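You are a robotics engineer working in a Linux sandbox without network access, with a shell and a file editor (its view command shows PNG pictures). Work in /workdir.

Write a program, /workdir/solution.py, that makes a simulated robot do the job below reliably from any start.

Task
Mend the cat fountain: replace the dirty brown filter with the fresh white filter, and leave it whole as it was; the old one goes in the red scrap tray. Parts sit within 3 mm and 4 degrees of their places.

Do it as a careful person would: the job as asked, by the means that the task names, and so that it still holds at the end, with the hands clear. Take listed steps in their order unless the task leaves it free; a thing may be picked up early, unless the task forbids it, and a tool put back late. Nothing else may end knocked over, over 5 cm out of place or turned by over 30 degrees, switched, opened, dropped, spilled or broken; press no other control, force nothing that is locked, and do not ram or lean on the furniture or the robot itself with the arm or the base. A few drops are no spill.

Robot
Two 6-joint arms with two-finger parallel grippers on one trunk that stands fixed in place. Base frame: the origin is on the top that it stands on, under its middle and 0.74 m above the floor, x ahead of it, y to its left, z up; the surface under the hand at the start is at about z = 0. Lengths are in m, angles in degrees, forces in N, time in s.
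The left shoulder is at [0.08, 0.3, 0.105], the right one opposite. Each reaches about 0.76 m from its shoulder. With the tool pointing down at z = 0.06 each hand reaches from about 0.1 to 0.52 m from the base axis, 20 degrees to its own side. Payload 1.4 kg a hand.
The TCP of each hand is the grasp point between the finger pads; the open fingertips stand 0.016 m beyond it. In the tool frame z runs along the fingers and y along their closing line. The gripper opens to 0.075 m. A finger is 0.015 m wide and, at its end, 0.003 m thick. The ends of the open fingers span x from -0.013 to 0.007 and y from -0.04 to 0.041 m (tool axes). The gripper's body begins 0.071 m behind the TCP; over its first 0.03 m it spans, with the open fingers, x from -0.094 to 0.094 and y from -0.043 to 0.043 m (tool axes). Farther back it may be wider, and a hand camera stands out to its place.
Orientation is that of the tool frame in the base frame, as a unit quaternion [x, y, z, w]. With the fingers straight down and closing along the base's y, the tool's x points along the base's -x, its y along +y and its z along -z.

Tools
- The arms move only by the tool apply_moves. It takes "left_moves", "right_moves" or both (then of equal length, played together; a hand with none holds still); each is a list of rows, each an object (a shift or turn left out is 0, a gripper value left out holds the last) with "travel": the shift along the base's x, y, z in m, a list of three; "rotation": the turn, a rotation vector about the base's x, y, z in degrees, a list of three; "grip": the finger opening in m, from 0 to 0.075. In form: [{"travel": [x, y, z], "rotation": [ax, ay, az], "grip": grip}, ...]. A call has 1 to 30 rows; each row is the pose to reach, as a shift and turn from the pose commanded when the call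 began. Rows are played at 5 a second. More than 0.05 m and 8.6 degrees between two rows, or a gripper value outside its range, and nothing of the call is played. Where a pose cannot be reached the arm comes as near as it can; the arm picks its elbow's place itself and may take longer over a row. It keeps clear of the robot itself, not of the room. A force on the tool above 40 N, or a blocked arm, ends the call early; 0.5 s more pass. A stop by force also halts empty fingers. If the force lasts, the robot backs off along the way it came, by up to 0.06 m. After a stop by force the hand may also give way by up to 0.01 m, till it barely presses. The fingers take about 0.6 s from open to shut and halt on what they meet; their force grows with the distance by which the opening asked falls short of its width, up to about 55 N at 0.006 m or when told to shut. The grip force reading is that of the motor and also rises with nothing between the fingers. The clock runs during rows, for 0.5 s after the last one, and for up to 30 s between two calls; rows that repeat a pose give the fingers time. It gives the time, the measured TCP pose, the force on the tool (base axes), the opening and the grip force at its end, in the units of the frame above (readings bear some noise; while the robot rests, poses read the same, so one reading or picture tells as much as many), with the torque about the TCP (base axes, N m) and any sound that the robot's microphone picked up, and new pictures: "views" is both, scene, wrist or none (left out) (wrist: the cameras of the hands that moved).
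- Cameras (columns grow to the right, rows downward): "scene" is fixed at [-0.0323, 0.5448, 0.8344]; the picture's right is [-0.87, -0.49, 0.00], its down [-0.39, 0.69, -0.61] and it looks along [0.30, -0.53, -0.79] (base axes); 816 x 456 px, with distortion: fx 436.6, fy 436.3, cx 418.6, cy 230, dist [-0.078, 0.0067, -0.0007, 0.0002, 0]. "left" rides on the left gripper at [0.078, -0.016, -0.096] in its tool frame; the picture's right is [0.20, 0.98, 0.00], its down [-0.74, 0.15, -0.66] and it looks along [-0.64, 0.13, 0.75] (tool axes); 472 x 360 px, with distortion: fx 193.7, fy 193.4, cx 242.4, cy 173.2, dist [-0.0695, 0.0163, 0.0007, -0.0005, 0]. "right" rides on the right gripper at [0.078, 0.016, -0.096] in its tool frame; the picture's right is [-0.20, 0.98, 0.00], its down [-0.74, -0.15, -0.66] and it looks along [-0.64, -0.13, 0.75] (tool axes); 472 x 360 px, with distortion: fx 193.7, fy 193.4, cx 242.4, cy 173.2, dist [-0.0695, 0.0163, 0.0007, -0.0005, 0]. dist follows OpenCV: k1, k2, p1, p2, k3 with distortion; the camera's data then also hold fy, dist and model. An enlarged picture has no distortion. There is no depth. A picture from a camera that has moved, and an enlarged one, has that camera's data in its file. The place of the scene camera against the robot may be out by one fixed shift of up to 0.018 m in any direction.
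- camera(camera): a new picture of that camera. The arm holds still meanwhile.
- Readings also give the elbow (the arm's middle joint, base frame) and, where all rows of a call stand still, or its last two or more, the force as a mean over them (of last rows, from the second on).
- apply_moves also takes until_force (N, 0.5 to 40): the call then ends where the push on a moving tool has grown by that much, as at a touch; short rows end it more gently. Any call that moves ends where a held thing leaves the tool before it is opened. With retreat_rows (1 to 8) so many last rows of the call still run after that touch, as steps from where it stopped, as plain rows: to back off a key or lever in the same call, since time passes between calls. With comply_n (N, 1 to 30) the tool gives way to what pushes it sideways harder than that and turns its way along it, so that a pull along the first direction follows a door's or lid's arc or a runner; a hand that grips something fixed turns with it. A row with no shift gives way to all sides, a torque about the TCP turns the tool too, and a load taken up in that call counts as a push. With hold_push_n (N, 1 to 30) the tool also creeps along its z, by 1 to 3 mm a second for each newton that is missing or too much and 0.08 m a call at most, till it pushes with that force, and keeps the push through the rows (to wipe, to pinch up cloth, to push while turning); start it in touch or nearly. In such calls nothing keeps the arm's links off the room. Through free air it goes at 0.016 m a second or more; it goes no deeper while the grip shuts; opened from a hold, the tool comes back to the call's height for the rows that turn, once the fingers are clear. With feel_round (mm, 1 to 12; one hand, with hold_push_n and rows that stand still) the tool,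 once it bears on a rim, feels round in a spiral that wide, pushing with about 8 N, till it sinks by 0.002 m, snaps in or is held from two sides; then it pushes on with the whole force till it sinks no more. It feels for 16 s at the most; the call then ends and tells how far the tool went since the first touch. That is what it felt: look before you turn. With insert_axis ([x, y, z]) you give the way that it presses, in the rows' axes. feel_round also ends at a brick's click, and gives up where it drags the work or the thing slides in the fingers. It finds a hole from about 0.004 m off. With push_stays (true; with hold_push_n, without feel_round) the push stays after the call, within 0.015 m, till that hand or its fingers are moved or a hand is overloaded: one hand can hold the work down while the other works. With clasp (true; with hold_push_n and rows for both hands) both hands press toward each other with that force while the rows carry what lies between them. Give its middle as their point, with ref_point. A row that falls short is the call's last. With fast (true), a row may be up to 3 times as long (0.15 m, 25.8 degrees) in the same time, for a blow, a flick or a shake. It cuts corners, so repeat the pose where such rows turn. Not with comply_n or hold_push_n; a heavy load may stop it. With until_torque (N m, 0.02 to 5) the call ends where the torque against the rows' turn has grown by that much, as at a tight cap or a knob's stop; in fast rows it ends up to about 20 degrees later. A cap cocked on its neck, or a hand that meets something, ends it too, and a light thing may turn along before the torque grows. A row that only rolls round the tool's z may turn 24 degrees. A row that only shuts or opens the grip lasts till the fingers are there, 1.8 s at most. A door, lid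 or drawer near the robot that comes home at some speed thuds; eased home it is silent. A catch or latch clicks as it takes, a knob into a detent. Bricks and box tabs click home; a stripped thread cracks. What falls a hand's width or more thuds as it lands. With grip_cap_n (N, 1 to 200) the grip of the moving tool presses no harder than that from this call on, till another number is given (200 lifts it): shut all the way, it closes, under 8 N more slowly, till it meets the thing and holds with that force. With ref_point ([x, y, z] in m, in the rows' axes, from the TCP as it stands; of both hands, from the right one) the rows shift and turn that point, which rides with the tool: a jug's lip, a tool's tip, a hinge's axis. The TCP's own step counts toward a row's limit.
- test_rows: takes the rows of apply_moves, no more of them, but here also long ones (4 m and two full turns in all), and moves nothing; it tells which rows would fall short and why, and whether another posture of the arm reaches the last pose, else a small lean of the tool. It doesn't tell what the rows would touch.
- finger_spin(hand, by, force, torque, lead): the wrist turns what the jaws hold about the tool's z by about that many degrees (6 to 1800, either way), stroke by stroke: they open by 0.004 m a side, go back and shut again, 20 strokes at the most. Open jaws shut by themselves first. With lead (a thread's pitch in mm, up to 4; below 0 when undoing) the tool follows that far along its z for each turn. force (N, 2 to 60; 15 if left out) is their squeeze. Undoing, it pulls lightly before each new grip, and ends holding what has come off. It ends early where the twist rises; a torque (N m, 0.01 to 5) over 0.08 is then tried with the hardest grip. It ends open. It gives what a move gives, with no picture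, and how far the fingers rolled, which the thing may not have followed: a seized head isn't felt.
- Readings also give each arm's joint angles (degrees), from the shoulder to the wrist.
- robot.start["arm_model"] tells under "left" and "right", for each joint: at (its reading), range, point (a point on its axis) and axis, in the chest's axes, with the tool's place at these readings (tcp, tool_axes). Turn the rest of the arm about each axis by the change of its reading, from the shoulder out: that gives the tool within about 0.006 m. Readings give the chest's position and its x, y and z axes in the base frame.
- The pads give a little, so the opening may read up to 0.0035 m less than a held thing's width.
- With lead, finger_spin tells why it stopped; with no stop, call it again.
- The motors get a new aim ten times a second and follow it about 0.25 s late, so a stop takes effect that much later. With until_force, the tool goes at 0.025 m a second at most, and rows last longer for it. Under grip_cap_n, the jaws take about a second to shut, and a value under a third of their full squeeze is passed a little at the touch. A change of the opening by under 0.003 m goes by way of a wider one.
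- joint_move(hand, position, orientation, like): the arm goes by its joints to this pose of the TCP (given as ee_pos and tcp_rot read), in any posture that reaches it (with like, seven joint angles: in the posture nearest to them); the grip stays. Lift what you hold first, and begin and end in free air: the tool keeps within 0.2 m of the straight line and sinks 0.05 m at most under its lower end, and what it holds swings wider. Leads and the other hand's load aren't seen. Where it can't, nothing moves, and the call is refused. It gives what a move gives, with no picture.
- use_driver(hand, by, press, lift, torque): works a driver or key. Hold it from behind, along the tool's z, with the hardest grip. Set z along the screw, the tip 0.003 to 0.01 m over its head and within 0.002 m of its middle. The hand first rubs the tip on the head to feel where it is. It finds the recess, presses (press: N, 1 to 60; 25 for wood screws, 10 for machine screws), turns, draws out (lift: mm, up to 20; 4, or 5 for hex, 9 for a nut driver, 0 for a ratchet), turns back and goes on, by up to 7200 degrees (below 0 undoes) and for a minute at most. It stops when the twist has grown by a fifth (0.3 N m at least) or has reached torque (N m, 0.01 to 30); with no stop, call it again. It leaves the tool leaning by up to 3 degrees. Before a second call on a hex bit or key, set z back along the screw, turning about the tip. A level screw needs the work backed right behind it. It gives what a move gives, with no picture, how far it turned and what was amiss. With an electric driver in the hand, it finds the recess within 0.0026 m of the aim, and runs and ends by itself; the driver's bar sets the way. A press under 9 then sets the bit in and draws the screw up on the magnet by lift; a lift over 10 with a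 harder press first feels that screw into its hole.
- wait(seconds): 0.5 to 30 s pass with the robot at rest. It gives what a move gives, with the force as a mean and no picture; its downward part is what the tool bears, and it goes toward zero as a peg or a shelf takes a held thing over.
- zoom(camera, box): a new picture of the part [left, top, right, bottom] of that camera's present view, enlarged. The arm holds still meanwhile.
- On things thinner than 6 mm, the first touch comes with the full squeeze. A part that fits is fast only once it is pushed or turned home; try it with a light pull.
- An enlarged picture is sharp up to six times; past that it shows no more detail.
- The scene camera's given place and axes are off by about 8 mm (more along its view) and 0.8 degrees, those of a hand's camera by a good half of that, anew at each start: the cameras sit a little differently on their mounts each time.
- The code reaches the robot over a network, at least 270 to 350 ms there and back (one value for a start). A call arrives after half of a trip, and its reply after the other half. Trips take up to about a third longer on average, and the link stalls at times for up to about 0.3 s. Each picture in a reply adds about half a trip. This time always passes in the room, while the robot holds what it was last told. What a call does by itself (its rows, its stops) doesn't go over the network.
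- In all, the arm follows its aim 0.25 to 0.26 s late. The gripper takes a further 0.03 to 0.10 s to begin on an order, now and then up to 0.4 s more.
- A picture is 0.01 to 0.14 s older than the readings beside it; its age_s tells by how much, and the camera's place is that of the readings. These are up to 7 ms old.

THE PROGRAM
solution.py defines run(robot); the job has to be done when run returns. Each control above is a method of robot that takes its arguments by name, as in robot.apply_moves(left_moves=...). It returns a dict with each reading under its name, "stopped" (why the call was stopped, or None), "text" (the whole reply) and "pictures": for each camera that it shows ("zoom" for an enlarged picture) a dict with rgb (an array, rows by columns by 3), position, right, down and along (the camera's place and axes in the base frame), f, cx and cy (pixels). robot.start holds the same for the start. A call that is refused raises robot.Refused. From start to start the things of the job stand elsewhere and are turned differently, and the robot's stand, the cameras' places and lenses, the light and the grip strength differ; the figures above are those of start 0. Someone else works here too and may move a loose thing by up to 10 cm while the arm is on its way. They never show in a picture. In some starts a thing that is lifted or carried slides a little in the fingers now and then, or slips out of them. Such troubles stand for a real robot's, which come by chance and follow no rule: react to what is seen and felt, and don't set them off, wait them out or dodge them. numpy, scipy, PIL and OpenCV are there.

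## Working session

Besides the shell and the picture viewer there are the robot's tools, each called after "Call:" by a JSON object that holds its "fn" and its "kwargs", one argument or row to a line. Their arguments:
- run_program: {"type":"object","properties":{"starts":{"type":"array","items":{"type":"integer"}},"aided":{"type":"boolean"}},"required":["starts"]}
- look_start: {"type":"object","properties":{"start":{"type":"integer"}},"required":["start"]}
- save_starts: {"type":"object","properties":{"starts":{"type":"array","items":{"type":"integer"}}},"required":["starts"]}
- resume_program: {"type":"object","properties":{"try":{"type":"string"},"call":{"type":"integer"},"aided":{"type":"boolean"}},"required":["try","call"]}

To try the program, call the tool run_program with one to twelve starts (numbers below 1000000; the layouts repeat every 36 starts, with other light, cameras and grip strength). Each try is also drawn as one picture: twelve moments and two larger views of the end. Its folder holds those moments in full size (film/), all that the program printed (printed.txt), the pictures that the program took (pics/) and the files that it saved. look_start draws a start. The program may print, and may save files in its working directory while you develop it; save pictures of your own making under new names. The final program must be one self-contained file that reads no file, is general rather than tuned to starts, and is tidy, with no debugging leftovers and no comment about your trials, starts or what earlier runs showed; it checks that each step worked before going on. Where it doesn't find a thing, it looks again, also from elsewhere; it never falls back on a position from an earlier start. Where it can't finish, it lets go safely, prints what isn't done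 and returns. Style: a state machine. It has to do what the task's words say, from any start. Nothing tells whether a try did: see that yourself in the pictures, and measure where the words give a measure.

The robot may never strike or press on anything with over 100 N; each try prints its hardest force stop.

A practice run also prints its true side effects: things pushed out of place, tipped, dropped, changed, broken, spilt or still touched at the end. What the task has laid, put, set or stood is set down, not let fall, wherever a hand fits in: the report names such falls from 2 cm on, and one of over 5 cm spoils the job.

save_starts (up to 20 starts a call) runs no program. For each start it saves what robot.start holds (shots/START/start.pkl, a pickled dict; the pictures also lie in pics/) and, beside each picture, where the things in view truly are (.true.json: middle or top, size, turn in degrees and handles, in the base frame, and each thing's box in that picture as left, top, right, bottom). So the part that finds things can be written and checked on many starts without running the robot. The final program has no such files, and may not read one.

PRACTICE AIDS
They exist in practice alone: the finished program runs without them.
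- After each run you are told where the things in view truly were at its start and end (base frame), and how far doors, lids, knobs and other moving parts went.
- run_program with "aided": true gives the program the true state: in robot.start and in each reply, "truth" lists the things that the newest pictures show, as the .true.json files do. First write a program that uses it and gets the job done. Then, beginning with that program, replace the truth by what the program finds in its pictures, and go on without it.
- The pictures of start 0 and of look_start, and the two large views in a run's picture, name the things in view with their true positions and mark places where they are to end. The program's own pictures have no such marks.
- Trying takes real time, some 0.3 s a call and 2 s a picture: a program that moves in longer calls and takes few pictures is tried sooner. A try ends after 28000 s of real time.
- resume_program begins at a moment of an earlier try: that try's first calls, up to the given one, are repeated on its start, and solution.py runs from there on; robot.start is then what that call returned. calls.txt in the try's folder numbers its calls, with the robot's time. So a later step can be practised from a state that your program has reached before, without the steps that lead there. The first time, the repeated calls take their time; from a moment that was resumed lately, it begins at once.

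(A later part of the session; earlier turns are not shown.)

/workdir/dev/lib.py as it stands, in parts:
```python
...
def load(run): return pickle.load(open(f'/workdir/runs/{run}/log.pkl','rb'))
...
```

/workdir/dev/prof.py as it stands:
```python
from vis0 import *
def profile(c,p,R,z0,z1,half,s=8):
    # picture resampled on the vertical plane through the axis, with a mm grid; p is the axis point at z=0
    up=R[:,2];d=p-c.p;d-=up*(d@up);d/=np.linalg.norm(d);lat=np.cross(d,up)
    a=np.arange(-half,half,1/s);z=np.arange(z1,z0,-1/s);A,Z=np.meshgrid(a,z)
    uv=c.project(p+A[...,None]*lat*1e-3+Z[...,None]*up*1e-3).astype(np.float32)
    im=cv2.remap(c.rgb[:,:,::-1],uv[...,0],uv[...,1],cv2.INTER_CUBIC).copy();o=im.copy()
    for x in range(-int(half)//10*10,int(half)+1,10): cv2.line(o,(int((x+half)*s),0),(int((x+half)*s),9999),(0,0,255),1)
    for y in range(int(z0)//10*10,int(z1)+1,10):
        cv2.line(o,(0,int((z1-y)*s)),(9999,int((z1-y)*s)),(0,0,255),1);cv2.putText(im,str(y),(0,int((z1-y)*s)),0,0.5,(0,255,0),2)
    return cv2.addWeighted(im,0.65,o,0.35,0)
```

```bash
cd /workdir; cat dev/src/32_fit.py dev/src/40_arm.py dev/src/50_calib.py
```

```text
# ---------------------------------------------------------------- fitting outlines

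def channel(view, name):
    """A picture in which things of the named colour are bright."""
    r, g, b = np.moveaxis(view.rgb, 2, 0)
    if name == "white":
        return np.minimum(r, b)
    return {"blue": b - r, "yellow": np.minimum(r, g) - b, "brown": 1.5 * (g - b), "red": r - g, "light": g + 0}[name]


class Edge:
    """An edge round a part's axis. A wall shows its foot where it faces the camera and else its top."""

    def __init__(self, colour, sign, foot, top=None, count=72, sides=None, shape=None, show="all"):
        self.colour, self.sign, self.show = colour, sign, show
        self.foot, self.top, self.sides = foot, top or foot, sides
        self.angles = (np.arange(count) + 0.5) * 2 * np.pi / count
        self.shape = shape or np.ones_like

    def points(self, eye):
        """Points, tangents and outward directions in the part's axes, seen from the eye."""
        (r0, z0), (r1, z1) = self.foot, self.top
        a, flare = self.angles, (r1 - r0) / max(z1 - z0, 1e-6)
        line = ring(self.shape(a), 0.0, a)
        tangents = unit(ring(self.shape(a + 0.01), 0.0, a + 0.01) - ring(self.shape(a - 0.01), 0.0, a - 0.01))
        outward = np.cross(tangents, UP)
        facing = ((eye - line * r0 - z0 * UP) * (outward - flare * UP)).sum(1) > 0
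        points = np.where(facing[:, None], line * r0 + z0 * UP, line * r1 + z1 * UP)
        keep = {"all": a > 0, "near": facing, "far": ~facing, "sides": a < 0}[self.show]
        points, tangents, outward = points[keep], tangents[keep], outward[keep]
        reach = (r0 + flare * (eye[2] - z0)) / max(norm(eye[:2]), 1e-6)
        if self.sides is not None and abs(reach) < 0.95:
            heights = np.tile(self.sides, 2)
            a = np.arctan2(eye[1], eye[0]) + np.repeat([-1, 1], len(self.sides)) * np.arccos(reach)
            points = np.vstack([points, ring(r0 + flare * (heights - z0), heights, a)])
            tangents = np.vstack([tangents, ring(flare, 1.0, a)])
            outward = np.vstack([outward, ring(1.0, 0.0, a)])
        return points, tangents, outward


def hidden(points, eye, pose, radius, low, high):
    """Which points lie behind a cylinder round the pose's z axis."""
    points, eye = pose.inverse().apply(points), pose.inverse().apply(eye)
    rays = eye - points
    ends = np.sort((np.array([low, high]) - points[:, 2:]) / (rays[:, 2:] + 1e-9), axis=1)
    first, last = np.maximum(ends[:, 0], 0.0), np.minimum(ends[:, 1], 1.0)
    nearest = np.clip(-(points[:, :2] * rays[:, :2]).sum(1) / (rays[:, :2] ** 2).sum(1), first, last)
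    return (last > first) & (np.linalg.norm(points[:, :2] + nearest[:, None] * rays[:, :2], axis=1) < radius)


def match_edges(view, part, pose, reach, covers=()):
    """For each visible point of the part's edges: the point, its normal in the picture, the nearest strong
    edge pixel within reach (m) along that normal, and whether there is one."""
    eye, scale = pose.inverse().apply(view.pose.p), view.scale(pose.p)
    count = int(np.ceil(max(reach * scale, 2.0) * 2))
    steps = np.arange(-count - 4, count + 5) / 2
    found = []
    for edge in part.edges:
        model, tangents, outward = edge.points(eye)
        points = pose.apply(model)
        pixels = view.project(points)
        keep = view.inside(pixels, 4) & ~hidden(points, view.pose.p, pose, *part.shade) | (
            view.inside(pixels, 4) & (np.hypot(*model[:, :2].T) < part.shade[0]))
        for cover in covers:
            keep &= ~hidden(points, view.pose.p, *cover)
        if edge.sign > 0 and keep.any():
            keep &= sample(view.gripper(), pixels[None])[0] < 0.5
        if not keep.any():
            continue
        model, points, pixels = model[keep], points[keep], pixels[keep]
        along = unit(view.project(points + 1e-4 * tangents[keep] @ pose.R.T) - pixels)
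        normals = along[:, ::-1] * [1, -1]
        out = view.project(points + 1e-4 * outward[keep] @ pose.R.T) - pixels
        normals *= np.where((normals * out).sum(1) < 0, -1, 1)[:, None]
        grid = pixels[:, None] + steps[:, None] * normals[:, None]
        profile = sum(sample(view.channel(edge.colour), grid + k * along[:, None]) for k in (-1, 0, 1)) / 3
        fall = -2 * edge.sign * ndimage.gaussian_filter1d(profile, 1.5, axis=1, order=1)[:, 3:-3]
        peaks = (fall[:, 1:-1] >= fall[:, :-2]) & (fall[:, 1:-1] > fall[:, 2:])
        merit = peaks * np.sqrt(np.maximum(fall[:, 1:-1], 0)) * np.exp(-(steps[4:-4] / steps[-5]) ** 2 / 2)
        best, rows = merit.argmax(1), np.arange(len(model))
        left, peak, right = (fall[rows, best + k] for k in range(3))
        offset = steps[4:-4][best] + 0.25 * (left - right) / np.minimum(left - 2 * peak + right, -1e-6)
        good = (merit.max(1) > 0) & (peak > 2.5)
        found.append((model, normals, pixels + np.where(good, offset, 0)[:, None] * normals, good))
    if not found:
        return np.zeros((0, 3)), np.zeros((0, 2)), np.zeros((0, 2)), np.zeros(0, bool)
    return tuple(np.concatenate(column) for column in zip(*found))


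def nudged(pose, x):
    return Pose(pose.p + x[:3], rot(x[3:]) @ pose.R)


def adjust(misses, pose, prior, spread, tolerance):
    """A robust Gauss-Newton fit of a pose. misses(pose) are in metres; spread is the prior's, in m and radians."""
    for _ in range(3):
        base = misses(pose)
        J = np.stack([(misses(nudged(pose, 1e-5 * axis)) - base) / 1e-5 for axis in np.eye(6)], 1)
        weights = np.clip(1 - (base / tolerance) ** 2, 0, None) ** 2 / 0.0008 ** 2
        drift = np.r_[pose.p - prior.p, rot_vector(pose.R @ prior.R.T)]
        H = J.T @ (J * weights[:, None]) + np.diag(spread ** -2.0)
        pose = nudged(pose, -np.linalg.solve(H, J.T @ (weights * base) + drift / spread ** 2))
    return pose


def fit_outline(view, part, guess, spread, covers=(), reaches=(0.006, 0.004, 0.0025, 0.0015, 0.001)):
    """The pose whose edges fit the picture best, and the share of its visible edge points that it explains."""
    pose, share = guess, 0.0
    for reach in reaches:
        model, normals, pixels, good = match_edges(view, part, pose, reach, covers)
        if good.sum() < 20:
            return guess, 0.0
        scale = view.scale(pose.p)

        def misses(trial):
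            return ((view.project(trial.apply(model[good])) - pixels[good]) * normals[good]).sum(1) / scale

        pose = adjust(misses, pose, guess, spread, max(0.9 * reach, 1.5 / scale))
        share = (np.abs(misses(pose)) < max(0.0005, 0.8 / scale)).sum() / max(len(good), part.least_points)
    return pose, share


# ---------------------------------------------------------------- arms

OPEN = 0.075
FINGER_END = 0.016                                   # the fingertips beyond the TCP
TIP_CORNER = np.array([0.0035, 0.0, FINGER_END])     # between the tips' corners that the camera sees
DEAD_BAND = np.array([0.34, 0.85, 0.52, 0.62, 0.68, 0.58])   # degrees that friction holds each joint back


class Bumped(Exception):
    """A move was stopped on its way."""


class Arm:
    """One arm with its camera. Its poses are true ones: the readings corrected by the calibration."""

    def __init__(self, robot, side):
        self.robot, self.side = robot, side
        start = robot.start
        self.chain = Chain(start["arm_model"][side], np.array(start["chest position"]))
        self.base = at_height(self.chain.points[0], 0.0)
        self.errors = np.zeros(12)          # joint offsets (degrees), camera shift (mm) and turn (degrees)
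        self.q = self.chain.zero
        self.take(start)
        self.command, self.q_command = self.reading, self.q
        self.sag = np.zeros(6)              # the middle of each joint's dead band
        self.lens = View(start["pictures"][side])
        self.mount = self.reading.inverse() @ self.lens.pose

    def take(self, reply):
        """Takes the readings of a reply."""
        side = self.side
        self.reading = Pose(reply[side + "_ee_pos"], Rotation.from_quat(reply[side + "_tcp_rot"]).as_matrix())
        self.q = self.chain.inverse(self.reading, self.q)[0]
        self.opening = reply[side + "_gripper_width"]
        self.force = np.array(reply.get(side + "_mean force", reply[side + "_ft_force"]))

    @property
    def pose(self):
        return self.chain.forward(self.q + self.errors[:6])

    def camera_pose(self, q, errors):
        mount = Pose(self.mount.p + 1e-3 * errors[6:9], rot(np.radians(errors[9:])) @ self.mount.R)
        return self.chain.forward(q + errors[:6]) @ mount

    def azimuth(self, point):
        return float(np.degrees(np.arctan2(point[1] - self.base[1], point[0] - self.base[0])))

    def radius(self, point):
        return norm(point[:2] - self.base[:2])

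    def outward(self, point):
        return rot_z(self.azimuth(point))[:, 0]

    def stance(self, point, lean, azimuth=None):
        """The tool at a point, its fingers leaning away from the arm's base."""
        azimuth = self.azimuth(point) if azimuth is None else azimuth
        return Pose(point, rot_z(azimuth) @ rot([0, -np.radians(lean), 0]) @ np.diag([-1.0, 1.0, -1.0]))

    def joints(self, pose, near=None):
        """The readings that give a true pose, and whether they are well within reach."""
        if near is None:
            near = np.array([self.azimuth(pose.p) * self.chain.axes[0, 2], 0, 100, 60, 90, 0])
        q, found = self.chain.inverse(pose, near + self.errors[:6])
        q = q - self.errors[:6]
        low, high = self.chain.limits.T
        return q, found and bool((q > low + 4).all() and (q < high - 4).all() and q[2] > 28)

    def least_lean(self, points, least=15.0):
        """The smallest lean with which the tool reaches all the points."""
        for lean in np.arange(least, 46.0, 2.0):
            if all(self.joints(self.stance(point, lean))[1] for point in points):
                return float(lean)
        return None

    def play(self, path, grip=None, rest=1):
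        """Runs through a list of joint readings, each joint's command leading by its dead band."""
        lead = np.clip((self.q_command - self.q - self.sag) / DEAD_BAND, -1, 1)
        commands, last = [], self.q
        for q in path:
            lead = np.clip(lead + (q - last) / 0.06, -1, 1)
            commands.append(np.clip(q + self.sag + lead * DEAD_BAND, *self.chain.limits.T))
            last = q
        before = self.q
        self.send(commands + commands[-1:] * rest, grip)
        lag = self.q_command - self.q
        followed = (np.abs(self.q - before) > 0.25) & (np.abs(lead) == 1)
        self.sag = self.sag + 0.35 * followed * (lag - lead * DEAD_BAND - self.sag)
        self.sag = np.clip(self.sag, lag - 1.15 * DEAD_BAND, lag + 1.15 * DEAD_BAND)

    def send(self, commands, grip=None):
        for first in range(0, len(commands), 30):
            rows = []
            for q in commands[first:first + 30]:
                pose = self.chain.forward(q)
                rows.append({"travel": (pose.p - self.command.p).tolist(),
                             "rotation": np.degrees(rot_vector(pose.R @ self.command.R.T)).tolist()})
                if grip is not None:
                    rows[-1]["grip"] = float(np.clip(grip, 0.0, OPEN))
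            reply = self.robot.apply_moves(**{self.side + "_moves": rows})
            self.take(reply)
            self.command, self.q_command = pose, q
            if reply["stopped"]:
                self.command, self.q_command, self.sag = self.reading, self.q, np.zeros(6)
                raise Bumped(str(reply["stopped"]))

    def move(self, *poses, step=0.03, grip=None):
        """Moves in straight lines through true poses."""
        path, last = [self.q], self.pose
        for pose in poses:
            turn = np.degrees(norm(rot_vector(pose.R @ last.R.T)))
            count = int(np.ceil(max(norm(pose.p - last.p) / step, turn / 4.5, 1e-6)))
            for i in range(count):
                path.append(self.joints(last.toward(pose, (i + 1) / count), path[-1])[0])
            last = pose
        self.play(path[1:], grip)

    def settle(self, pose, within=0.001, tries=4):
        for _ in range(tries):
            if norm(self.pose.p - pose.p) < within:
                break
            self.move(pose, step=0.01)

    def grip(self, opening):
        self.send([self.q_command] * 5, opening)

    def view(self, picture):
        view = View(picture)
        view.q = self.chain.inverse(view.pose @ self.mount.inverse(), self.q)[0]
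        view.pose = self.camera_pose(view.q, self.errors)
        view.tool, view.opening = self.chain.forward(view.q + self.errors[:6]), self.opening
        return view

    def look(self, points=None):
        """A new picture of the hand's camera, enlarged to the points if there are any."""
        if points is None:
            return self.view(self.robot.camera(camera=self.side)["pictures"][self.side])
        self.lens.pose = self.camera_pose(self.q, self.errors)
        pixels = np.clip(self.lens.project(points), 0, self.lens.size - 1)
        middle, span = (pixels.max(0) + pixels.min(0)) / 2, np.ptp(pixels, axis=0) + 10
        half = np.clip((span / self.lens.size).max(), 1 / 6, 1) * self.lens.size / 2
        middle = np.clip(middle, half, self.lens.size - half)
        box = [int(round(value)) for value in np.r_[middle - half, middle + half]]
        return self.view(self.robot.zoom(camera=self.side, box=box)["pictures"]["zoom"])


# ---------------------------------------------------------------- calibration

def finger_tips(view):
    """The middle between the open fingers' tips in the tool's axes as the picture shows it, or None."""
    brightness, pixels = view.rgb.max(2), []
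    along, across = np.meshgrid(np.arange(-18, 18, 0.1), np.arange(-14, 14, 0.1), indexing="ij")
    apart = view.opening + 0.003
    for sign in (-1, 1):
        tip = TIP_CORNER + [0, sign * apart / 2, 0]
        middle, beyond = view.project(view.tool.apply([tip, tip + 0.002 * UP]))
        axis = unit(beyond - middle) * view.scale(view.tool.apply(tip)) * 1e-3
        grid = middle + along[..., None] * axis + across[..., None] * [-axis[1], axis[0]]
        patch = sample(brightness, grid)
        dark = patch < (np.percentile(patch, 3) + np.percentile(patch, 70)) / 2
        labels = cv2.connectedComponents(dark.astype(np.uint8))[1]
        finger = labels == np.bincount(labels[0], minlength=2)[1:].argmax() + 1
        rows = np.nonzero(finger.sum(1) > 12)[0]
        if len(rows) < 20 or rows[-1] > len(patch) - 5 or finger[rows[-1] - 15].sum() > 70:
            return None
        end = rows[-1]
        pixels.append(grid[end, int(round(np.nonzero(finger[end - 15:end + 1])[1].mean()))])
    rays = view.rays(pixels) @ view.tool.R
    depths = np.linalg.lstsq(np.c_[-rays[0], rays[1]], [0, apart, 0], rcond=None)[0]
    tips = rays * depths[:, None]
    if norm(tips[1] - tips[0] - [0, apart, 0]) > 0.002:
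        return None
    return view.tool.inverse().apply(view.pose.p) + tips.mean(0)


class Calibration:
    """Finds both arms' joint offsets and camera mounts from views of the fingertips and of the resting dish."""

    SPREAD = np.array([2.0, 1.5, 3.0, 3.0, 2.0, 2.0, 5.0, 5.0, 5.0, 0.4, 0.4, 0.4])

    def __init__(self, arms):
        self.arms, self.shifts, self.sightings = arms, {}, []

    def add_tips(self, arm, tips):
        self.shifts[arm] = arm.errors[6:9] + 1e3 * (TIP_CORNER - tips)
        arm.errors[6:9] = self.shifts[arm]

    def add_dish(self, arm, view, pose, stand):
        """Views with the same stand show the dish in the same place."""
        self.sightings.append((arm, view.q, view.pose.inverse() @ pose, stand))

    def misses(self, x):
        errors = dict(zip(self.arms, x.reshape(-1, 12)))
        out = [errors[arm] / self.SPREAD for arm in self.arms]
        out += [(errors[arm][6:9] - shift) / 0.4 for arm, shift in self.shifts.items()]
        stands = {}
        for arm, q, seen, stand in self.sightings:
            pose = arm.camera_pose(q, errors[arm]) @ seen
            out.append(np.r_[(pose.p[2] - DISH.seat) / 0.001, np.degrees(pose.R[:2, 2]) / 0.15])
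            stands.setdefault(stand, []).append(np.r_[pose.p[:2], pose.yaw])
        for places in map(np.array, stands.values()):
            places[:, 2] = wrap(places[:, 2] - places[0, 2], DISH.period)
            out.append(((places - places.mean(0)) / [0.001, 0.001, 0.2]).ravel())
        return np.concatenate(out)

    def solve(self):
        """Updates the arms, and returns the largest miss that is left, in standard deviations."""
        fit = least_squares(self.misses, np.concatenate([arm.errors for arm in self.arms]), max_nfev=8, loss="soft_l1", f_scale=3)
        for arm, errors in zip(self.arms, fit.x.reshape(-1, 12)):
            arm.errors = errors.copy()
        return float(np.abs(fit.fun).max())
```

```bash
cd /workdir; cat dev/lib.py dev/e4.py; cat dev/sheet.py
```

```text
import glob,pickle,os
for _f in sorted(glob.glob('/workdir/dev/src/*.py')): exec(compile(open(_f).read(),_f,'exec'))
np.set_printoptions(suppress=True,linewidth=170,precision=1)
def mkview(l):
    K=l['K'];R=l['R']
    v=View(dict(rgb=l['rgb'],position=l['p'],right=R[:,0],down=R[:,1],along=R[:,2],f=K[0,0],fy=K[1,1],cx=K[0,2],cy=K[1,2],dist=l['dist']))
    if l.get('tp') is not None: v.tool=Pose(l['tp'],l['tR']);v.opening=l['w']
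    return v
def load(run): return pickle.load(open(f'/workdir/runs/{run}/log.pkl','rb'))
def byTag(L,t): return mkview([l for l in L if l['tag']==t][-1])
def draw(v,pts,k=2,cols=None):
    im=cv2.resize(v.rgb[:,:,::-1].astype(np.uint8),None,fx=k,fy=k,interpolation=cv2.INTER_CUBIC)
    for i,u in enumerate(v.project(pts)):
        if abs(u).max()<5000: cv2.circle(im,tuple(np.round((u+0.5)*k-0.5).astype(int).tolist()),1,(0,0,255) if cols is None or not cols[i] else (0,255,0),-1)
    return im
def topdown(v,pose,half,s):
    a=np.arange(-half,half,1/s)*1e-3;X,Y=np.meshgrid(a,-a)
    im=sample(v.rgb,v.project(pose.apply(np.stack([X,Y,0*X],-1))))[:,:,::-1].astype(np.uint8).copy()
    return im
def sheet(ims,n,size=None,name='a.jpg'):
    size=size or ims[0].shape[1::-1]
    ims=[cv2.resize(i,size,interpolation=cv2.INTER_AREA) for i in ims]
    while len(ims)%n: ims.append(0*ims[0])
    cv2.imwrite('/workdir/dev/'+name,np.vstack([np.hstack(ims[i:i+n]) for i in range(0,len(ims),n)]),[1,90])
import pickle
np.set_printoptions(suppress=True,linewidth=170,precision=1)
LOG=[];OUT=open('log.txt','w')
def say(*a): print(*a,file=OUT,flush=True)
def truth(r,name):
    for t in r['truth']:
        if t['name']==name:return t
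def run(robot):
    try: work(robot)
    finally: pickle.dump(LOG,open('log.pkl','wb'))
def work(robot):
    F=at_height(truth(robot.start,'fountain basin')['centre'],0)
    L,R=arms=[Arm(robot,s) for s in SIDES];cal=Calibration(arms)
    T=np.radians(np.arange(0,360,15))
    def around(p,r,z0,z1): return np.vstack([ring(r,z0,T),ring(r,z1,T)])+at_height(p,0)
    def snap(a,tag,pts=None):
        v=a.look(pts);LOG.append(dict(tag=tag,side=a.side,rgb=v.rgb.astype(np.uint8),K=v.K,dist=v.dist,p=v.pose.p,R=v.pose.R,tp=v.tool.p,tR=v.tool.R,w=v.opening));return v
    def tr(tag):
        r=robot.camera(camera='scene');say(tag,[(t['name'][:9],t['centre'],t['tilt'],t['yaw'],t['foot_top_z']) for t in r['truth'] if 'centre' in t and t['name'][:3] not in('lea','can','red')]);return r
    for a in arms:
        a.move(a.stance(a.base+[0.22,0,0.2],17))
        v=snap(a,'tips',a.pose.apply([[0,s*0.05,z] for s in(-1,1) for z in(-0.005,0.035)]))
        cal.add_tips(a,finger_tips(v))
    def watch(a): a.move(a.stance(F-0.16*a.outward(F)+0.26*UP,36))
    for a in arms:
        u=a.outward(F);w=np.cross(UP,u)
        for back,lat,z in ((0.1,0.06,0.22),(0.0,0,0.19),(0.06,-0.06,0.18)):
            p=F-u*back+w*lat+z*UP
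            a.move(a.stance(p,a.least_lean([p])))
            v=snap(a,'cal',around(F,0.08,0.09,0.09));d=fit_dish(v,Pose(F+0.08*UP));cal.add_dish(a,v,d,0);say(cal.solve(),a.errors)
        watch(a)
        v=snap(a,'watch',around(F,0.1,0.03,0.14));d=fit_dish(v,Pose(F+0.08*UP));cal.add_dish(a,v,d,0);say(cal.solve(),a.errors)
    say('dish',(fit_dish(R.look(around(F,0.08,0.09,0.09)),Pose(F+0.08*UP)).p-F)*1e3)
    def both(a,tag,p,r,z0,z1,obs=True):
        snap(a,tag,around(p,r,z0,z1))
        if obs: snap(L if a is R else R,tag+'_obs',around(F,0.1,0.03,0.16))
    def transfer(a,name,src,dst,ztip,width,r,zclear):
        # src, dst: the part's foot; ztip: fingertips above the foot
        lean=a.least_lean([at_height(src,0.19),at_height(dst,0.1)]);say(name,'lean',lean)
        def tool(p):
            t=a.stance(p,lean);return t.shifted((ztip+0.006)*UP-t.R[:,2]*(FINGER_END-0.006))
        t=tool(src);atF=norm((src-F)[:2])<0.05
        a.move(t.shifted(-0.03*a.outward(src)+UP*(max(0.19,t.p[2]+0.04)-t.p[2])),grip=OPEN)
        both(a,name+'_far',src,0.1,src[2]-0.02,src[2]+0.04,atF)
        a.move(t.shifted(0.03*UP));a.settle(t.shifted(0.03*UP))
        both(a,name+'_near',src,r+0.02,src[2],src[2]+0.04,False)
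        a.move(t,step=0.008);say(' first',(a.pose.p-t.p)*1e3);a.settle(t);say(' settled',(a.pose.p-t.p)*1e3)
        both(a,name+'_at',src,r+0.02,src[2],src[2]+0.04,atF)
        a.grip(0);say(' closed',a.opening,(a.pose.p-t.p)*1e3,a.force)
        up=t.shifted(UP*(zclear-src[2]))
        a.move(up,step=0.008);say(' lifted',a.opening,(a.pose.p-up.p)*1e3,a.force,a.sag);tr(' lifted')
        both(a,name+'_up',src,r+0.01,zclear,zclear+0.04,atF)
        t=tool(dst);up=t.shifted(UP*(zclear-dst[2]))
        a.move(up);a.settle(up)
        atF=norm((dst-F)[:2])<0.05
        both(a,name+'_over',dst,r+0.01,zclear,zclear+0.04,atF);tr(' over')
        a.move(t.shifted(0.015*UP),step=0.004 if atF else 0.02);a.move(t.shifted(-0.002*UP),step=0.004);say(' down',(a.pose.p-t.p)*1e3,a.force);tr(' down')
        a.grip(width+0.025);a.move(t.shifted(0.04*UP),step=0.01);tr(' left')
        both(a,name+'_done',dst,r+0.02,dst[2],dst[2]+0.04,atF)
        a.move(at_h(a,0.19))
    def at_h(a,z): return Pose(at_height(a.pose.p,z),a.pose.R)
    P1=np.array([0.40,-0.42,0]);P2=np.array([0.22,-0.52,0])
    transfer(R,'daisy',F+0.112*UP,P1,0.019,0.03,0.035,0.135)
    transfer(R,'dish',F+0.08*UP,P2,0.012,0.038,0.091,0.135)
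    watch(R);r=tr('open');snap(R,'open',around(F,0.1,0.03,0.14))
    t=truth(r,'dirty brown filter');say(t);z=t['foot_top_z'][0]
    transfer(L,'old',F+z*UP,at_height(truth(robot.start,'red scrap tray')['centre'],0.004),0.012,0.03,0.063,0.135)
    watch(L)
    p=F-0.03*R.outward(F)+0.19*UP;R.move(R.stance(p,R.least_lean([p])));snap(R,'empty',around(F,0.1,0.05,0.12));snap(R,'pipe',around(F,0.02,0.1,0.13))
    snap(L,'empty_obs',around(F,0.1,0.03,0.14));snap(L,'pipe_obs',around(F,0.02,0.1,0.13))
    transfer(R,'new',at_height(truth(robot.start,'fresh white filter')['centre'],0),F+z*UP,0.012,0.03,0.063,0.135)
    transfer(R,'dish2',P2,F+0.08*UP,0.012,0.038,0.091,0.135)
    transfer(R,'daisy2',P1,F+0.112*UP,0.019,0.03,0.035,0.135)
import pickle,cv2,numpy as np,sys
L=pickle.load(open(sys.argv[1],'rb'));tags=sys.argv[2].split(',')
ims=[]
for t in tags:
    l=[l for l in L if l['tag']==t][-1];im=cv2.resize(l['rgb'][:,:,::-1],(472,360)).copy();cv2.putText(im,t,(4,16),0,0.55,(0,255,0),2);ims.append(im)
while len(ims)%4: ims.append(0*ims[0])
cv2.imwrite('/workdir/dev/a.jpg',np.vstack([np.hstack(ims[i:i+4]) for i in range(0,len(ims),4)]),[1,90])
```

```bash
cd /workdir; cat runs/008_start1/log.txt; python3 -c "
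import pickle
L=pickle.load(open('runs/008_start1/log.pkl','rb'))
print([ (l['tag'],l['side'],l['rgb'].shape[:2]) for l in L])
"; cat dev/geo2.py dev/geo3.py; cat dev/list.txt | head -50; cat shots/0/pics/*scene*.true.json | head -c 3000; ls shots/0 shots/0/pics
```

```text
0.8681690482864806 [-0.   0.3  1.2  1.4 -0.6  0.1 -2.6  1.7  2.6  0.   0.  -0. ]
0.9503784466179666 [ 0.   0.4  1.   1.5 -0.4  1.9 -2.6  1.7  2.6 -0.  -0.  -0. ]
1.230916009073324 [-0.  -0.3  2.   1.4 -0.3  1.9 -2.5  1.7  2.6  0.  -0.1 -0. ]
1.6086146930353074 [-0.  -0.2  1.9  1.4 -0.5  1.5 -2.5  1.7  2.6 -0.  -0.1  0. ]
1.6795406263668904 [ 1.1  0.5  0.8 -2.2 -0.2  1.1 -4.3 -2.8  1.2  0.  -0.   0. ]
1.680602423003314 [ 1.8 -0.5  1.9 -2.3 -0.   2.1 -4.3 -2.8  1.2 -0.  -0.1  0.1]
1.764223393451947 [ 1.9 -0.7  2.  -2.2 -0.1  2.1 -4.3 -2.8  1.2  0.  -0.2  0.1]
2.4468141463043214 [ 1.8 -0.3  1.5 -2.1 -0.3  1.8 -4.3 -2.8  1.2  0.1 -0.2  0. ]
dish [-1.4  4.7 79.5]
daisy lean 15.0
 first [0.4 2.1 1. ]
 settled [-0.3  0.6 -0.6]
 closed 0.0275 [-4.2  3.8 -0.3] [ 1.1  1.9 -0. ]
 lifted 0.0275 [-1.5 -2.7 -3. ] [-1.3 -2.6 -1.4] [-0.1 -0.2 -1.   0.2 -0.  -0. ]
 lifted [('fountain ', [0.307, -0.006, 0.063], 0, -65.0, [0.0, 0.125]), ('fresh whi', [0.26, -0.307, 0.013], 0, 177.0, [0.0, 0.026]), ('blue foun', [0.307, -0.006, 0.095], 0, -65.0, [0.08, 0.109]), ('daisy spo', [0.309, -0.014, 0.151], 1, -65.0, [0.132, 0.17])]
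 over [('fountain ', [0.307, -0.006, 0.063], 0, -65.0, [0.0, 0.125]), ('fresh whi', [0.26, -0.307, 0.013], 0, 177.0, [0.0, 0.026]), ('blue foun', [0.307, -0.006, 0.095], 0, -65.0, [0.08, 0.109]), ('daisy spo', [0.394, -0.435, 0.158], 1, -135.0, [0.139, 0.176])]
 down [ 1.1 -0.7 -1. ] [0.3 0.6 0.5]
 down [('fountain ', [0.307, -0.006, 0.063], 0, -65.0, [0.0, 0.125]), ('fresh whi', [0.26, -0.307, 0.013], 0, 177.0, [0.0, 0.026]), ('blue foun', [0.307, -0.006, 0.095], 0, -65.0, [0.08, 0.109]), ('daisy spo', [0.398, -0.436, 0.021], 1, -135.0, [0.002, 0.04])]
 left [('fountain ', [0.307, -0.006, 0.063], 0, -65.0, [0.0, 0.125]), ('fresh whi', [0.26, -0.307, 0.013], 0, 177.0, [0.0, 0.026]), ('blue foun', [0.307, -0.006, 0.095], 0, -65.0, [0.08, 0.109]), ('daisy spo', [0.399, -0.436, 0.018], 0, -135.0, [0.0, 0.036])]
dish lean 15.0
 first [ 1.6  1.2 -1.1]
 settled [0.1 0.2 0.4]
 closed 0.0386 [-2.5  3.3  0.5] [-2.3 -1.4 -0. ]
 lifted 0.0386 [-1.4 -1.2 -1.3] [-2.7 -1.4 -3. ] [-0.1 -0.1 -1.1  0.1  0.1 -0. ]
 lifted [('fountain ', [0.307, -0.007, 0.063], 0, -64.0, [0.0, 0.125]), ('fresh whi', [0.26, -0.307, 0.013], 0, 177.0, [0.0, 0.026]), ('blue foun', [0.308, -0.013, 0.148], 1, -64.0, [0.131, 0.164]), ('daisy spo', [0.399, -0.436, 0.018], 0, -135.0, [0.0, 0.036])]
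 over [('fountain ', [0.307, -0.007, 0.063], 0, -64.0, [0.0, 0.125]), ('fresh whi', [0.26, -0.307, 0.013], 0, 177.0, [0.0, 0.026]), ('blue foun', [0.209, -0.53, 0.151], 1, -169.0, [0.135, 0.166]), ('daisy spo', [0.399, -0.436, 0.018], 0, -135.0, [0.0, 0.036]), ('dirty bro', [0.307, -0.007, 0.069], 0, -64.0, [0.056, 0.082])]
 down [-0.2 -1.4 -0.3] [-1.  -0.5  1.5]
 down [('fountain ', [0.307, -0.007, 0.063], 0, -64.0, [0.0, 0.125]), ('fresh whi', [0.26, -0.307, 0.013], 0, 177.0, [0.0, 0.026]), ('blue foun', [0.212, -0.533, 0.015], 0, -169.0, [0.0, 0.03]), ('daisy spo', [0.399, -0.436, 0.018], 0, -135.0, [0.0, 0.036]), ('dirty bro', [0.307, -0.007, 0.069], 0, -64.0, [0.056, 0.082])]
 left [('fountain ', [0.307, -0.007, 0.063], 0, -64.0, [0.0, 0.125]), ('fresh whi', [0.26, -0.307, 0.013], 0, 177.0, [0.0, 0.026]), ('blue foun', [0.212, -0.533, 0.015], 0, -169.0, [0.0, 0.029]), ('daisy spo', [0.399, -0.436, 0.018], 0, -135.0, [0.0, 0.036]), ('dirty bro', [0.307, -0.007, 0.069], 0, -64.0, [0.056, 0.082])]
open [('fountain ', [0.307, -0.007, 0.063], 0, -64.0, [0.0, 0.125]), ('fresh whi', [0.26, -0.307, 0.013], 0, 177.0, [0.0, 0.026]), ('blue foun', [0.212, -0.533, 0.015], 0, -169.0, [0.0, 0.029]), ('daisy spo', [0.399, -0.436, 0.018], 0, -135.0, [0.0, 0.036]), ('dirty bro', [0.307, -0.007, 0.069], 0, -64.0, [0.056, 0.082])]
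{'name': 'dirty brown filter', 'centre': [0.307, -0.007, 0.069], 'size': [0.126, 0.126, 0.026], 'yaw': -64.0, 'tilt': 0, 'foot_top_z': [0.056, 0.082]}
old lean 15.0
 first [ 1.2 -2.   2.8]
 settled [-0.7 -0.1 -0.5]
 closed 0.0301 [-0.   0.2 -0. ] [ 0.8 -0.1  0.1]
 lifted 0.0301 [-0.8  1.1 -2.8] [-1.8  2.7 -1.7] [-0.1  0.1 -0.5  0.   0.1  0.1]
 lifted [('fountain ', [0.307, -0.007, 0.063], 0, -65.0, [0.0, 0.125]), ('fresh whi', [0.26, -0.307, 0.013], 0, 177.0, [0.0, 0.026]), ('blue foun', [0.212, -0.533, 0.015], 0, -169.0, [0.0, 0.029]), ('daisy spo', [0.399, -0.436, 0.018], 0, -135.0, [0.0, 0.036]), ('dirty bro', [0.304, -0.005, 0.146], 0, -65.0, [0.133, 0.159])]
 over [('fountain ', [0.307, -0.007, 0.063], 0, -65.0, [0.0, 0.125]), ('fresh whi', [0.26, -0.307, 0.013], 0, 177.0, [0.0, 0.026]), ('blue foun', [0.212, -0.533, 0.015], 0, -169.0, [0.0, 0.029]), ('daisy spo', [0.399, -0.436, 0.018], 0, -135.0, [0.0, 0.036]), ('dirty bro', [0.331, 0.281, 0.151], 1, -16.0, [0.137, 0.166])]
 down [-0.6  0.2 -1.7] [0.7 0.6 3.7]
 down [('fountain ', [0.307, -0.007, 0.063], 0, -65.0, [0.0, 0.125]), ('fresh whi', [0.26, -0.307, 0.013], 0, 177.0, [0.0, 0.026]), ('blue foun', [0.212, -0.533, 0.015], 0, -169.0, [0.0, 0.029]), ('daisy spo', [0.399, -0.436, 0.018], 0, -135.0, [0.0, 0.036]), ('dirty bro', [0.334, 0.28, 0.018], 1, -16.0, [0.004, 0.032])]
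 left [('fountain ', [0.307, -0.007, 0.063], 0, -65.0, [0.0, 0.125]), ('fresh whi', [0.26, -0.307, 0.013], 0, 177.0, [0.0, 0.026]), ('blue foun', [0.212, -0.533, 0.015], 0, -169.0, [0.0, 0.029]), ('daisy spo', [0.399, -0.436, 0.018], 0, -135.0, [0.0, 0.036]), ('dirty bro', [0.334, 0.28, 0.017], 0, -16.0, [0.004, 0.03])]
new lean 15.0
 first [ 0.5 -0.4 -0.5]
 settled [ 0.5 -0.4 -0.5]
 closed 0.0309 [ 0.9 -0.2 -1. ] [-0.1 -0.3  2.6]
 lifted 0.0309 [-0.8 -0.1 -4.3] [-1.2  0.8 -2. ] [ 0.1 -0.1 -0.7  0.1 -0.1 -0. ]
 lifted [('fountain ', [0.307, -0.007, 0.063], 0, -65.0, [0.0, 0.125]), ('fresh whi', [0.254, -0.314, 0.145], 1, 177.0, [0.131, 0.159]), ('blue foun', [0.212, -0.533, 0.015], 0, -169.0, [0.0, 0.029]), ('daisy spo', [0.399, -0.436, 0.018], 0, -135.0, [0.0, 0.036])]
 over [('fountain ', [0.307, -0.007, 0.063], 0, -65.0, [0.0, 0.125]), ('fresh whi', [0.309, -0.014, 0.147], 1, -131.0, [0.132, 0.162]), ('blue foun', [0.212, -0.533, 0.015], 0, -169.0, [0.0, 0.029]), ('daisy spo', [0.399, -0.436, 0.018], 0, -135.0, [0.0, 0.036])]
[('tips', 'left', (357, 472)), ('tips', 'right', (357, 472)), ('cal', 'left', (357, 472)), ('cal', 'left', (357, 472)), ('cal', 'left', (357, 472)), ('watch', 'left', (357, 472)), ('cal', 'right', (357, 472)), ('cal', 'right', (357, 472)), ('cal', 'right', (357, 472)), ('watch', 'right', (357, 472)), ('daisy_far', 'right', (357, 472)), ('daisy_far_obs', 'left', (357, 472)), ('daisy_near', 'right', (357, 472)), ('daisy_at', 'right', (357, 472)), ('daisy_at_obs', 'left', (357, 472)), ('daisy_up', 'right', (357, 472)), ('daisy_up_obs', 'left', (357, 472)), ('daisy_over', 'right', (357, 472)), ('daisy_done', 'right', (357, 472)), ('dish_far', 'right', (357, 472)), ('dish_far_obs', 'left', (357, 472)), ('dish_near', 'right', (357, 472)), ('dish_at', 'right',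 (357, 472)), ('dish_at_obs', 'left', (357, 472)), ('dish_up', 'right', (357, 472)), ('dish_up_obs', 'left', (357, 472)), ('dish_over', 'right', (357, 472)), ('dish_done', 'right', (357, 472)), ('open', 'right', (357, 472)), ('old_far', 'left', (357, 472)), ('old_far_obs', 'right', (357, 472)), ('old_near', 'left', (357, 472)), ('old_at', 'left', (357, 472)), ('old_at_obs', 'right', (357, 472)), ('old_up', 'left', (357, 472)), ('old_up_obs', 'right', (357, 472)), ('old_over', 'left', (357, 472)), ('old_done', 'left', (357, 472)), ('empty', 'right', (357, 472)), ('pipe', 'right', (357, 472)), ('empty_obs', 'left', (357, 472)), ('pipe_obs', 'left', (357, 472)), ('new_far', 'right', (357, 472)), ('new_near', 'right', (357, 472)), ('new_at', 'right', (357, 472)), ('new_up', 'right', (357, 472)), ('new_over', 'right', (357, 472)), ('new_over_obs', 'left', (357, 472))]
from geo import *
import geo
for i,l in enumerate(L):
    if l['tag'] in('cal','watch'): l['tag']+=str(i)
D=lambda v: fit_dish(v,Pose(F+0.08*UP))
tight=np.array([1e-5,1e-5,1e-5,1e-4,1e-4,1e-4])
tags=['cal2','cal4','watch5','cal6','cal8','watch9','daisy_far_obs','dish_far_obs']
joint(lambda g:mk([Edge('white',1,(g['rf'],g['zf']),(g['rt'],-0.002),sides=np.linspace(-0.07,-0.02,9),show='near')],(0.001,0,0.001)),dict(rf=0.086,zf=-0.08,rt=0.0905),[(t,D) for t in tags],spread=tight)
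joint(lambda g:mk([Edge('blue',1,(g['r0'],g['z0']),(g['r1'],g['z1']))],(0.001,0,0.001)),dict(r0=0.091,z0=0.001,r1=0.091,z1=0.010),[(t,D) for t in tags+['dish_near','daisy_far']],spread=tight)
a=joint(lambda g:mk([Edge('white',1,(g['rp'],0.03),(g['rp'],g['zp']),count=16,sides=np.linspace(0.032,0.039,8),show='far'),Edge('white',1,(g['rt'],0.0),(g['rt'],g['zt']),count=16,show='far')][:1],(0.001,0,0.001)),dict(rp=0.007,zp=0.041),[(t,D) for t in ['dish_near','dish_far','dish_at','dish_far_obs','dish_at_obs']],dict(rt=0,zt=0),spread=tight)
b=joint(lambda g:mk([Edge('yellow',1,(g['r0'],g['z0']),(g['r0'],g['z1']),count=32,sides=np.linspace(0.052,0.06,4)),Edge('light',-1,(g['rd'],g['zd']),count=16)],(0.001,0,0.001)),dict(r0=0.015,z0=0.048,z1=0.065,rd=0.0035,zd=0.068),[(t,D) for t in ['daisy_near','daisy_far','daisy_at','daisy_far_obs','cal3','cal7','watch9']],spread=tight)
v=byTag(L,'daisy_near');d=D(v)
# petal outline on the far side (top edge), as a polar profile
for z in (0.046,0.047,0.048,0.049):
    A=np.radians(np.arange(0,360,1.5));Rr=np.arange(0.024,0.042,0.0001)
    pr=sample(v.channel('white'),v.project(d.apply(ring(Rr[None],z+0*A[:,None]*Rr,A[:,None]+0*Rr))))
    rad=Rr[ndimage.gaussian_filter1d(pr,3,axis=1,order=1).argmin(1)]
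    print(z,np.round(np.sort(rad.reshape(8,30),1)[:,-3]*1e3,1))
    if z==0.047: print(np.round(np.median(np.roll(rad,15).reshape(8,30),0)*1e3,1))
from prof import profile
v=byTag(L,'pipe_obs');v0=byTag(L,'empty_obs')
p=fit_outline(v0,basin(dict(rf=.0863,zf=0,rt=.0906,zt=.0783,rin=.0832,rif=.0833,zi=.078,rp=.0072,zp=.118)),Pose(F),np.array([.02,.02,.002,.005,.005,.3]))[0]
class C: pass
c=C();c.p=v.pose.p;c.project=v.project;c.rgb=v.rgb.astype(np.uint8)
sheet([profile(c,p.p,p.R,100,135,20,16),a[0][:560,150:790],b[0][100:660,150:790]],3)
from geo import *
for i,l in enumerate(L):
    if l['tag'] in('cal','watch'): l['tag']+=str(i)
tight=np.array([1e-5,1e-5,1e-5,1e-4,1e-4,1e-4]);free=np.array([.02,.02,.02,.1,.1,.3])
BA=basin(dict(rf=.08545,zf=0.0058,rt=.08967,zt=.0833,rin=.0824,rif=.0825,zi=.083,rp=.00705,zp=.1233))
def B(v):
    p=fit_outline(v,BA,Pose(F),np.array([.02,.02,.004,.01,.01,.3]),reaches=(0.01,0.007,0.004,0.002))[0]
    return fit_outline(v,BA,p,free,reaches=(0.002,0.001,0.001))[0]
D=lambda v: fit_dish(v,Pose(F+0.08*UP))
for a,b in (('dish_far_obs','dish_up_obs'),):
    print('dish vs basin',(D(byTag(L,a)).p-B(byTag(L,b)).p)*1e3)
BF=lambda v:B(v)@Pose([0,0,0.056])
a=joint(lambda g:mk([Edge('brown',1,(g['r'],g['z0']),(g['r'],g['z1'])),Edge('light',-1,(g['ri'],g['zi']))],(0.017,0.01,0.026)),dict(r=0.062,z0=0.0,z1=0.011,ri=0.059,zi=0.011),[(t,BF) for t in ['open','old_far','old_near','old_far_obs','old_at']],spread=tight)
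def petal(a): return 1-0.169*np.abs(wrap(a,np.pi/4)/(np.pi/8))**3.2
def DD(v):
    d=D(v)@Pose([0,0,0.032]);A=np.radians(np.arange(0,360,3))
    pr=sample(v.channel('white'),v.project(d.apply(ring(0.035,0.0165,A)))[None])[0]
    return d@Pose([0,0,0],rot_z(np.degrees(np.angle((pr*np.exp(8j*A)).sum())/8)))
b=joint(lambda g:mk([Edge('white',1,(g['r'],g['z0']),(g['r'],g['z1']),count=96,shape=petal)],(0.0155,0.017,0.036)),dict(r=0.0373,z0=0.014,z1=0.017),[(t,DD) for t in ['daisy_near','daisy_far','daisy_at','daisy_far_obs','cal3','cal7','watch9']],spread=np.r_[tight[:5],0.1])
sheet([a[0],a[2],b[0]],3,(630,480))
0 [-0.0323  0.5448  0.8344] [ 0.3037 -0.5331 -0.7897] 436.6 (456, 816, 3) 193.7 (360, 472, 3)
      fountain basin [0.285, -0.052, 0.063] [0.18, 0.18, 0.125] -140.0
      fresh white filter [0.374, -0.279, 0.013] [0.126, 0.126, 0.026] -178.0
      blue fountain dish [0.285, -0.052, 0.095] [0.182, 0.182, 0.029] -140.0
      daisy spout [0.285, -0.052, 0.13] [0.07, 0.07, 0.036] -140.0
      red scrap tray [0.267, 0.284, 0.013] [0.19, 0.17, 0.025] -68.0
      leaflet [0.622, 0.014, 0.133] [0.42, 0.193, 0.265] -88.0
      can of pet food [0.65, 0.58, 0.055] [0.075, 0.075, 0.11] -82.0
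1 [-0.0369 -0.0251  1.0007] [ 0.3316  0.0307 -0.9429] 553.7 (456, 816, 3) 193.7 (360, 472, 3)
      fountain basin [0.306, -0.006, 0.063] [0.18, 0.18, 0.125] -64.0
      fresh white filter [0.26, -0.307, 0.013] [0.126, 0.126, 0.026] 177.0
      blue fountain dish [0.306, -0.006, 0.095] [0.182, 0.182, 0.029] -64.0
      daisy spout [0.306, -0.006, 0.13] [0.07, 0.07, 0.036] -64.0
      red scrap tray [0.326, 0.287, 0.013] [0.19, 0.17, 0.025] -93.0
      leaflet [0.634, 0.024, 0.133] [0.42, 0.193, 0.265] -90.0
      can of pet food [0.65, 0.58, 0.055] [0.075, 0.075, 0.11] -82.0
2 [-0.7023 -1.3872  1.4504] [ 0.4561  0.6582 -0.5989] 587.2 (456, 816, 3) 193.7 (360, 472, 3)
      fountain basin [0.235, 0.0, 0.063] [0.18, 0.18, 0.125] -84.0
      fresh white filter [0.397, -0.202, 0.013] [0.126, 0.126, 0.026] -127.0
      blue fountain dish [0.235, 0.0, 0.095] [0.182, 0.182, 0.029] -84.0
      daisy spout [0.235, 0.0, 0.13] [0.07, 0.07, 0.036] -84.0
      red scrap tray [0.262, 0.26, 0.013] [0.19, 0.17, 0.025] -56.0
      leaflet [0.609, 0.079, 0.133] [0.42, 0.193, 0.265] -90.0
      can of pet food [0.65, 0.58, 0.055] [0.075, 0.075, 0.11] -82.0
3 [-0.4927 -0.7594  1.3459] [ 0.4894  0.4846 -0.725 ] 587.2 (456, 816, 3) 193.7 (360, 472, 3)
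      fountain basin [0.298, 0.027, 0.063] [0.18, 0.18, 0.125] -97.0
      fresh white filter [0.294, -0.253, 0.013] [0.126, 0.126, 0.026] -120.0
      blue fountain dish [0.298, 0.027, 0.095] [0.182, 0.182, 0.029] -97.0
      daisy spout [0.298, 0.027, 0.13] [0.07, 0.07, 0.036] -97.0
      red scrap tray [0.365, 0.263, 0.013] [0.19, 0.17, 0.025] -95.0
      leaflet [0.604, -0.009, 0.133] [0.42, 0.193, 0.265] -95.0
      can of pet food [0.65, 0.58, 0.055] [0.075, 0.075, 0.11] -82.0
4 [-0.2981  0.5648  0.6803] [ 0.5569 -0.5495 -0.6228] 510.8 (456, 816, 3) 193.7 (360, 472, 3)
      fountain basin [0.229, -0.016, 0.063] [0.18, 0.18, 0.125] -136.0
      fresh white filter [0.261, -0.299, 0.013] [0.126, 0.126, 0.026] 50.0
      blue fountain dish [0.229, -0.016, 0.095] [0.182, 0.182, 0.029] -136.0
      daisy spout [0.229, -0.016, 0.13] [0.07, 0.07, 0.036] -136.0
      red scrap tray [0.261, 0.296, 0.013] [0.19, 0.17, 0.025] -115.0
      leaflet [0.523, -0.132, 0.133] [0.42, 0.193, 0.265] -86.0
      can of pet food [0.65, 0.58, 0.055] [0.075, 0.075, 0.11] -82.0
5 [-0.1825  0.4826  0.7337] [ 0.4127 -0.6372 -0.6509] 587.2 (456, 816, 3) 193.7 (360, 472, 3)
      fountain basin [0.255, -0.065, 0.063] [0.18, 0.18, 0.125] -85.0
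      fresh white filter [0.285, -0.424, 0.013] [0.126, 0.126, 0.026] 66.0
      blue fountain dish [0.255, -0.065, 0.095] [0.182, 0.182, 0.029] -85.0
      daisy spout [0.255, -0.065, 0.13] [0.07, 0.07, 0.036] -85.0
      leaflet [0.526, -0.139, 0.133] [0.42, 0.193, 0.265] -88.0
      red scrap tray [0.296, 0.152, 0.013] [0.19, 0.17, 0.025] -95.0
6 [-0.9785  1.2037  1.4693] [ 0.5421 -0.5573 -0.629 ] 587.2 (456, 816, 3) 193.7 (360, 472, 3)
      fountain basin [0.238, -0.059, 0.063] [0.18, 0.18, 0.125] -70.0
      fresh white filter [0.28, -0.316, 0.013] [0.126, 0.126, 0.026] 145.0
{"time_s": 0.0, "things": [{"name": "fountain basin", "centre": [0.285, -0.052, 0.063], "size": [0.18, 0.18, 0.125], "yaw": -140.0, "tilt": 0, "foot_top_z": [0.0, 0.125], "box": [392, 211, 467, 250]}, {"name": "fresh white filter", "centre": [0.374, -0.279, 0.013], "size": [0.126, 0.126, 0.026], "yaw": -178.0, "tilt": 0, "foot_top_z": [0.0, 0.026], "box": [418, 139, 463, 171]}, {"name": "blue fountain dish", "centre": [0.285, -0.052, 0.095], "size": [0.182, 0.182, 0.029], "yaw": -140.0, "tilt": 0, "foot_top_z": [0.08, 0.109], "box": [390, 170, 469, 231]}, {"name": "daisy spout", "centre": [0.285, -0.052, 0.13], "size": [0.07, 0.07, 0.036], "yaw": -140.0, "tilt": 0, "foot_top_z": [0.112, 0.148], "box": [413, 175, 446, 200]}, {"name": "scrap tray", "top": [0.267, 0.284, 0.004], "size": [0.184, 0.164], "yaw": -68.0}, {"name": "red scrap tray", "centre": [0.267, 0.284, 0.013], "size": [0.19, 0.17, 0.025], "yaw": -68.0, "tilt": 0, "foot_top_z": [0.0, 0.025], "box": [307, 288, 400, 385]}, {"name": "leaflet", "centre": [0.622, 0.014, 0.133], "size": [0.42, 0.193, 0.265], "yaw": -88.0, "tilt": 0, "foot_top_z": [0.0, 0.265], "box": [192, 58, 378, 240]}, {"name": "can of pet food", "centre": [0.65, 0.58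, 0.055], "size": [0.075, 0.075, 0.11], "yaw": -82.0, "tilt": 0, "foot_top_z": [0.0, 0.11], "box": [75, 325, 146, 385]}]}shots/0:
pics
start.pkl

shots/0/pics:
000_left.json
000_left.png
000_left.true.json
000_right.json
000_right.png
000_right.true.json
000_scene.json
000_scene.png
000_scene.true.json
```

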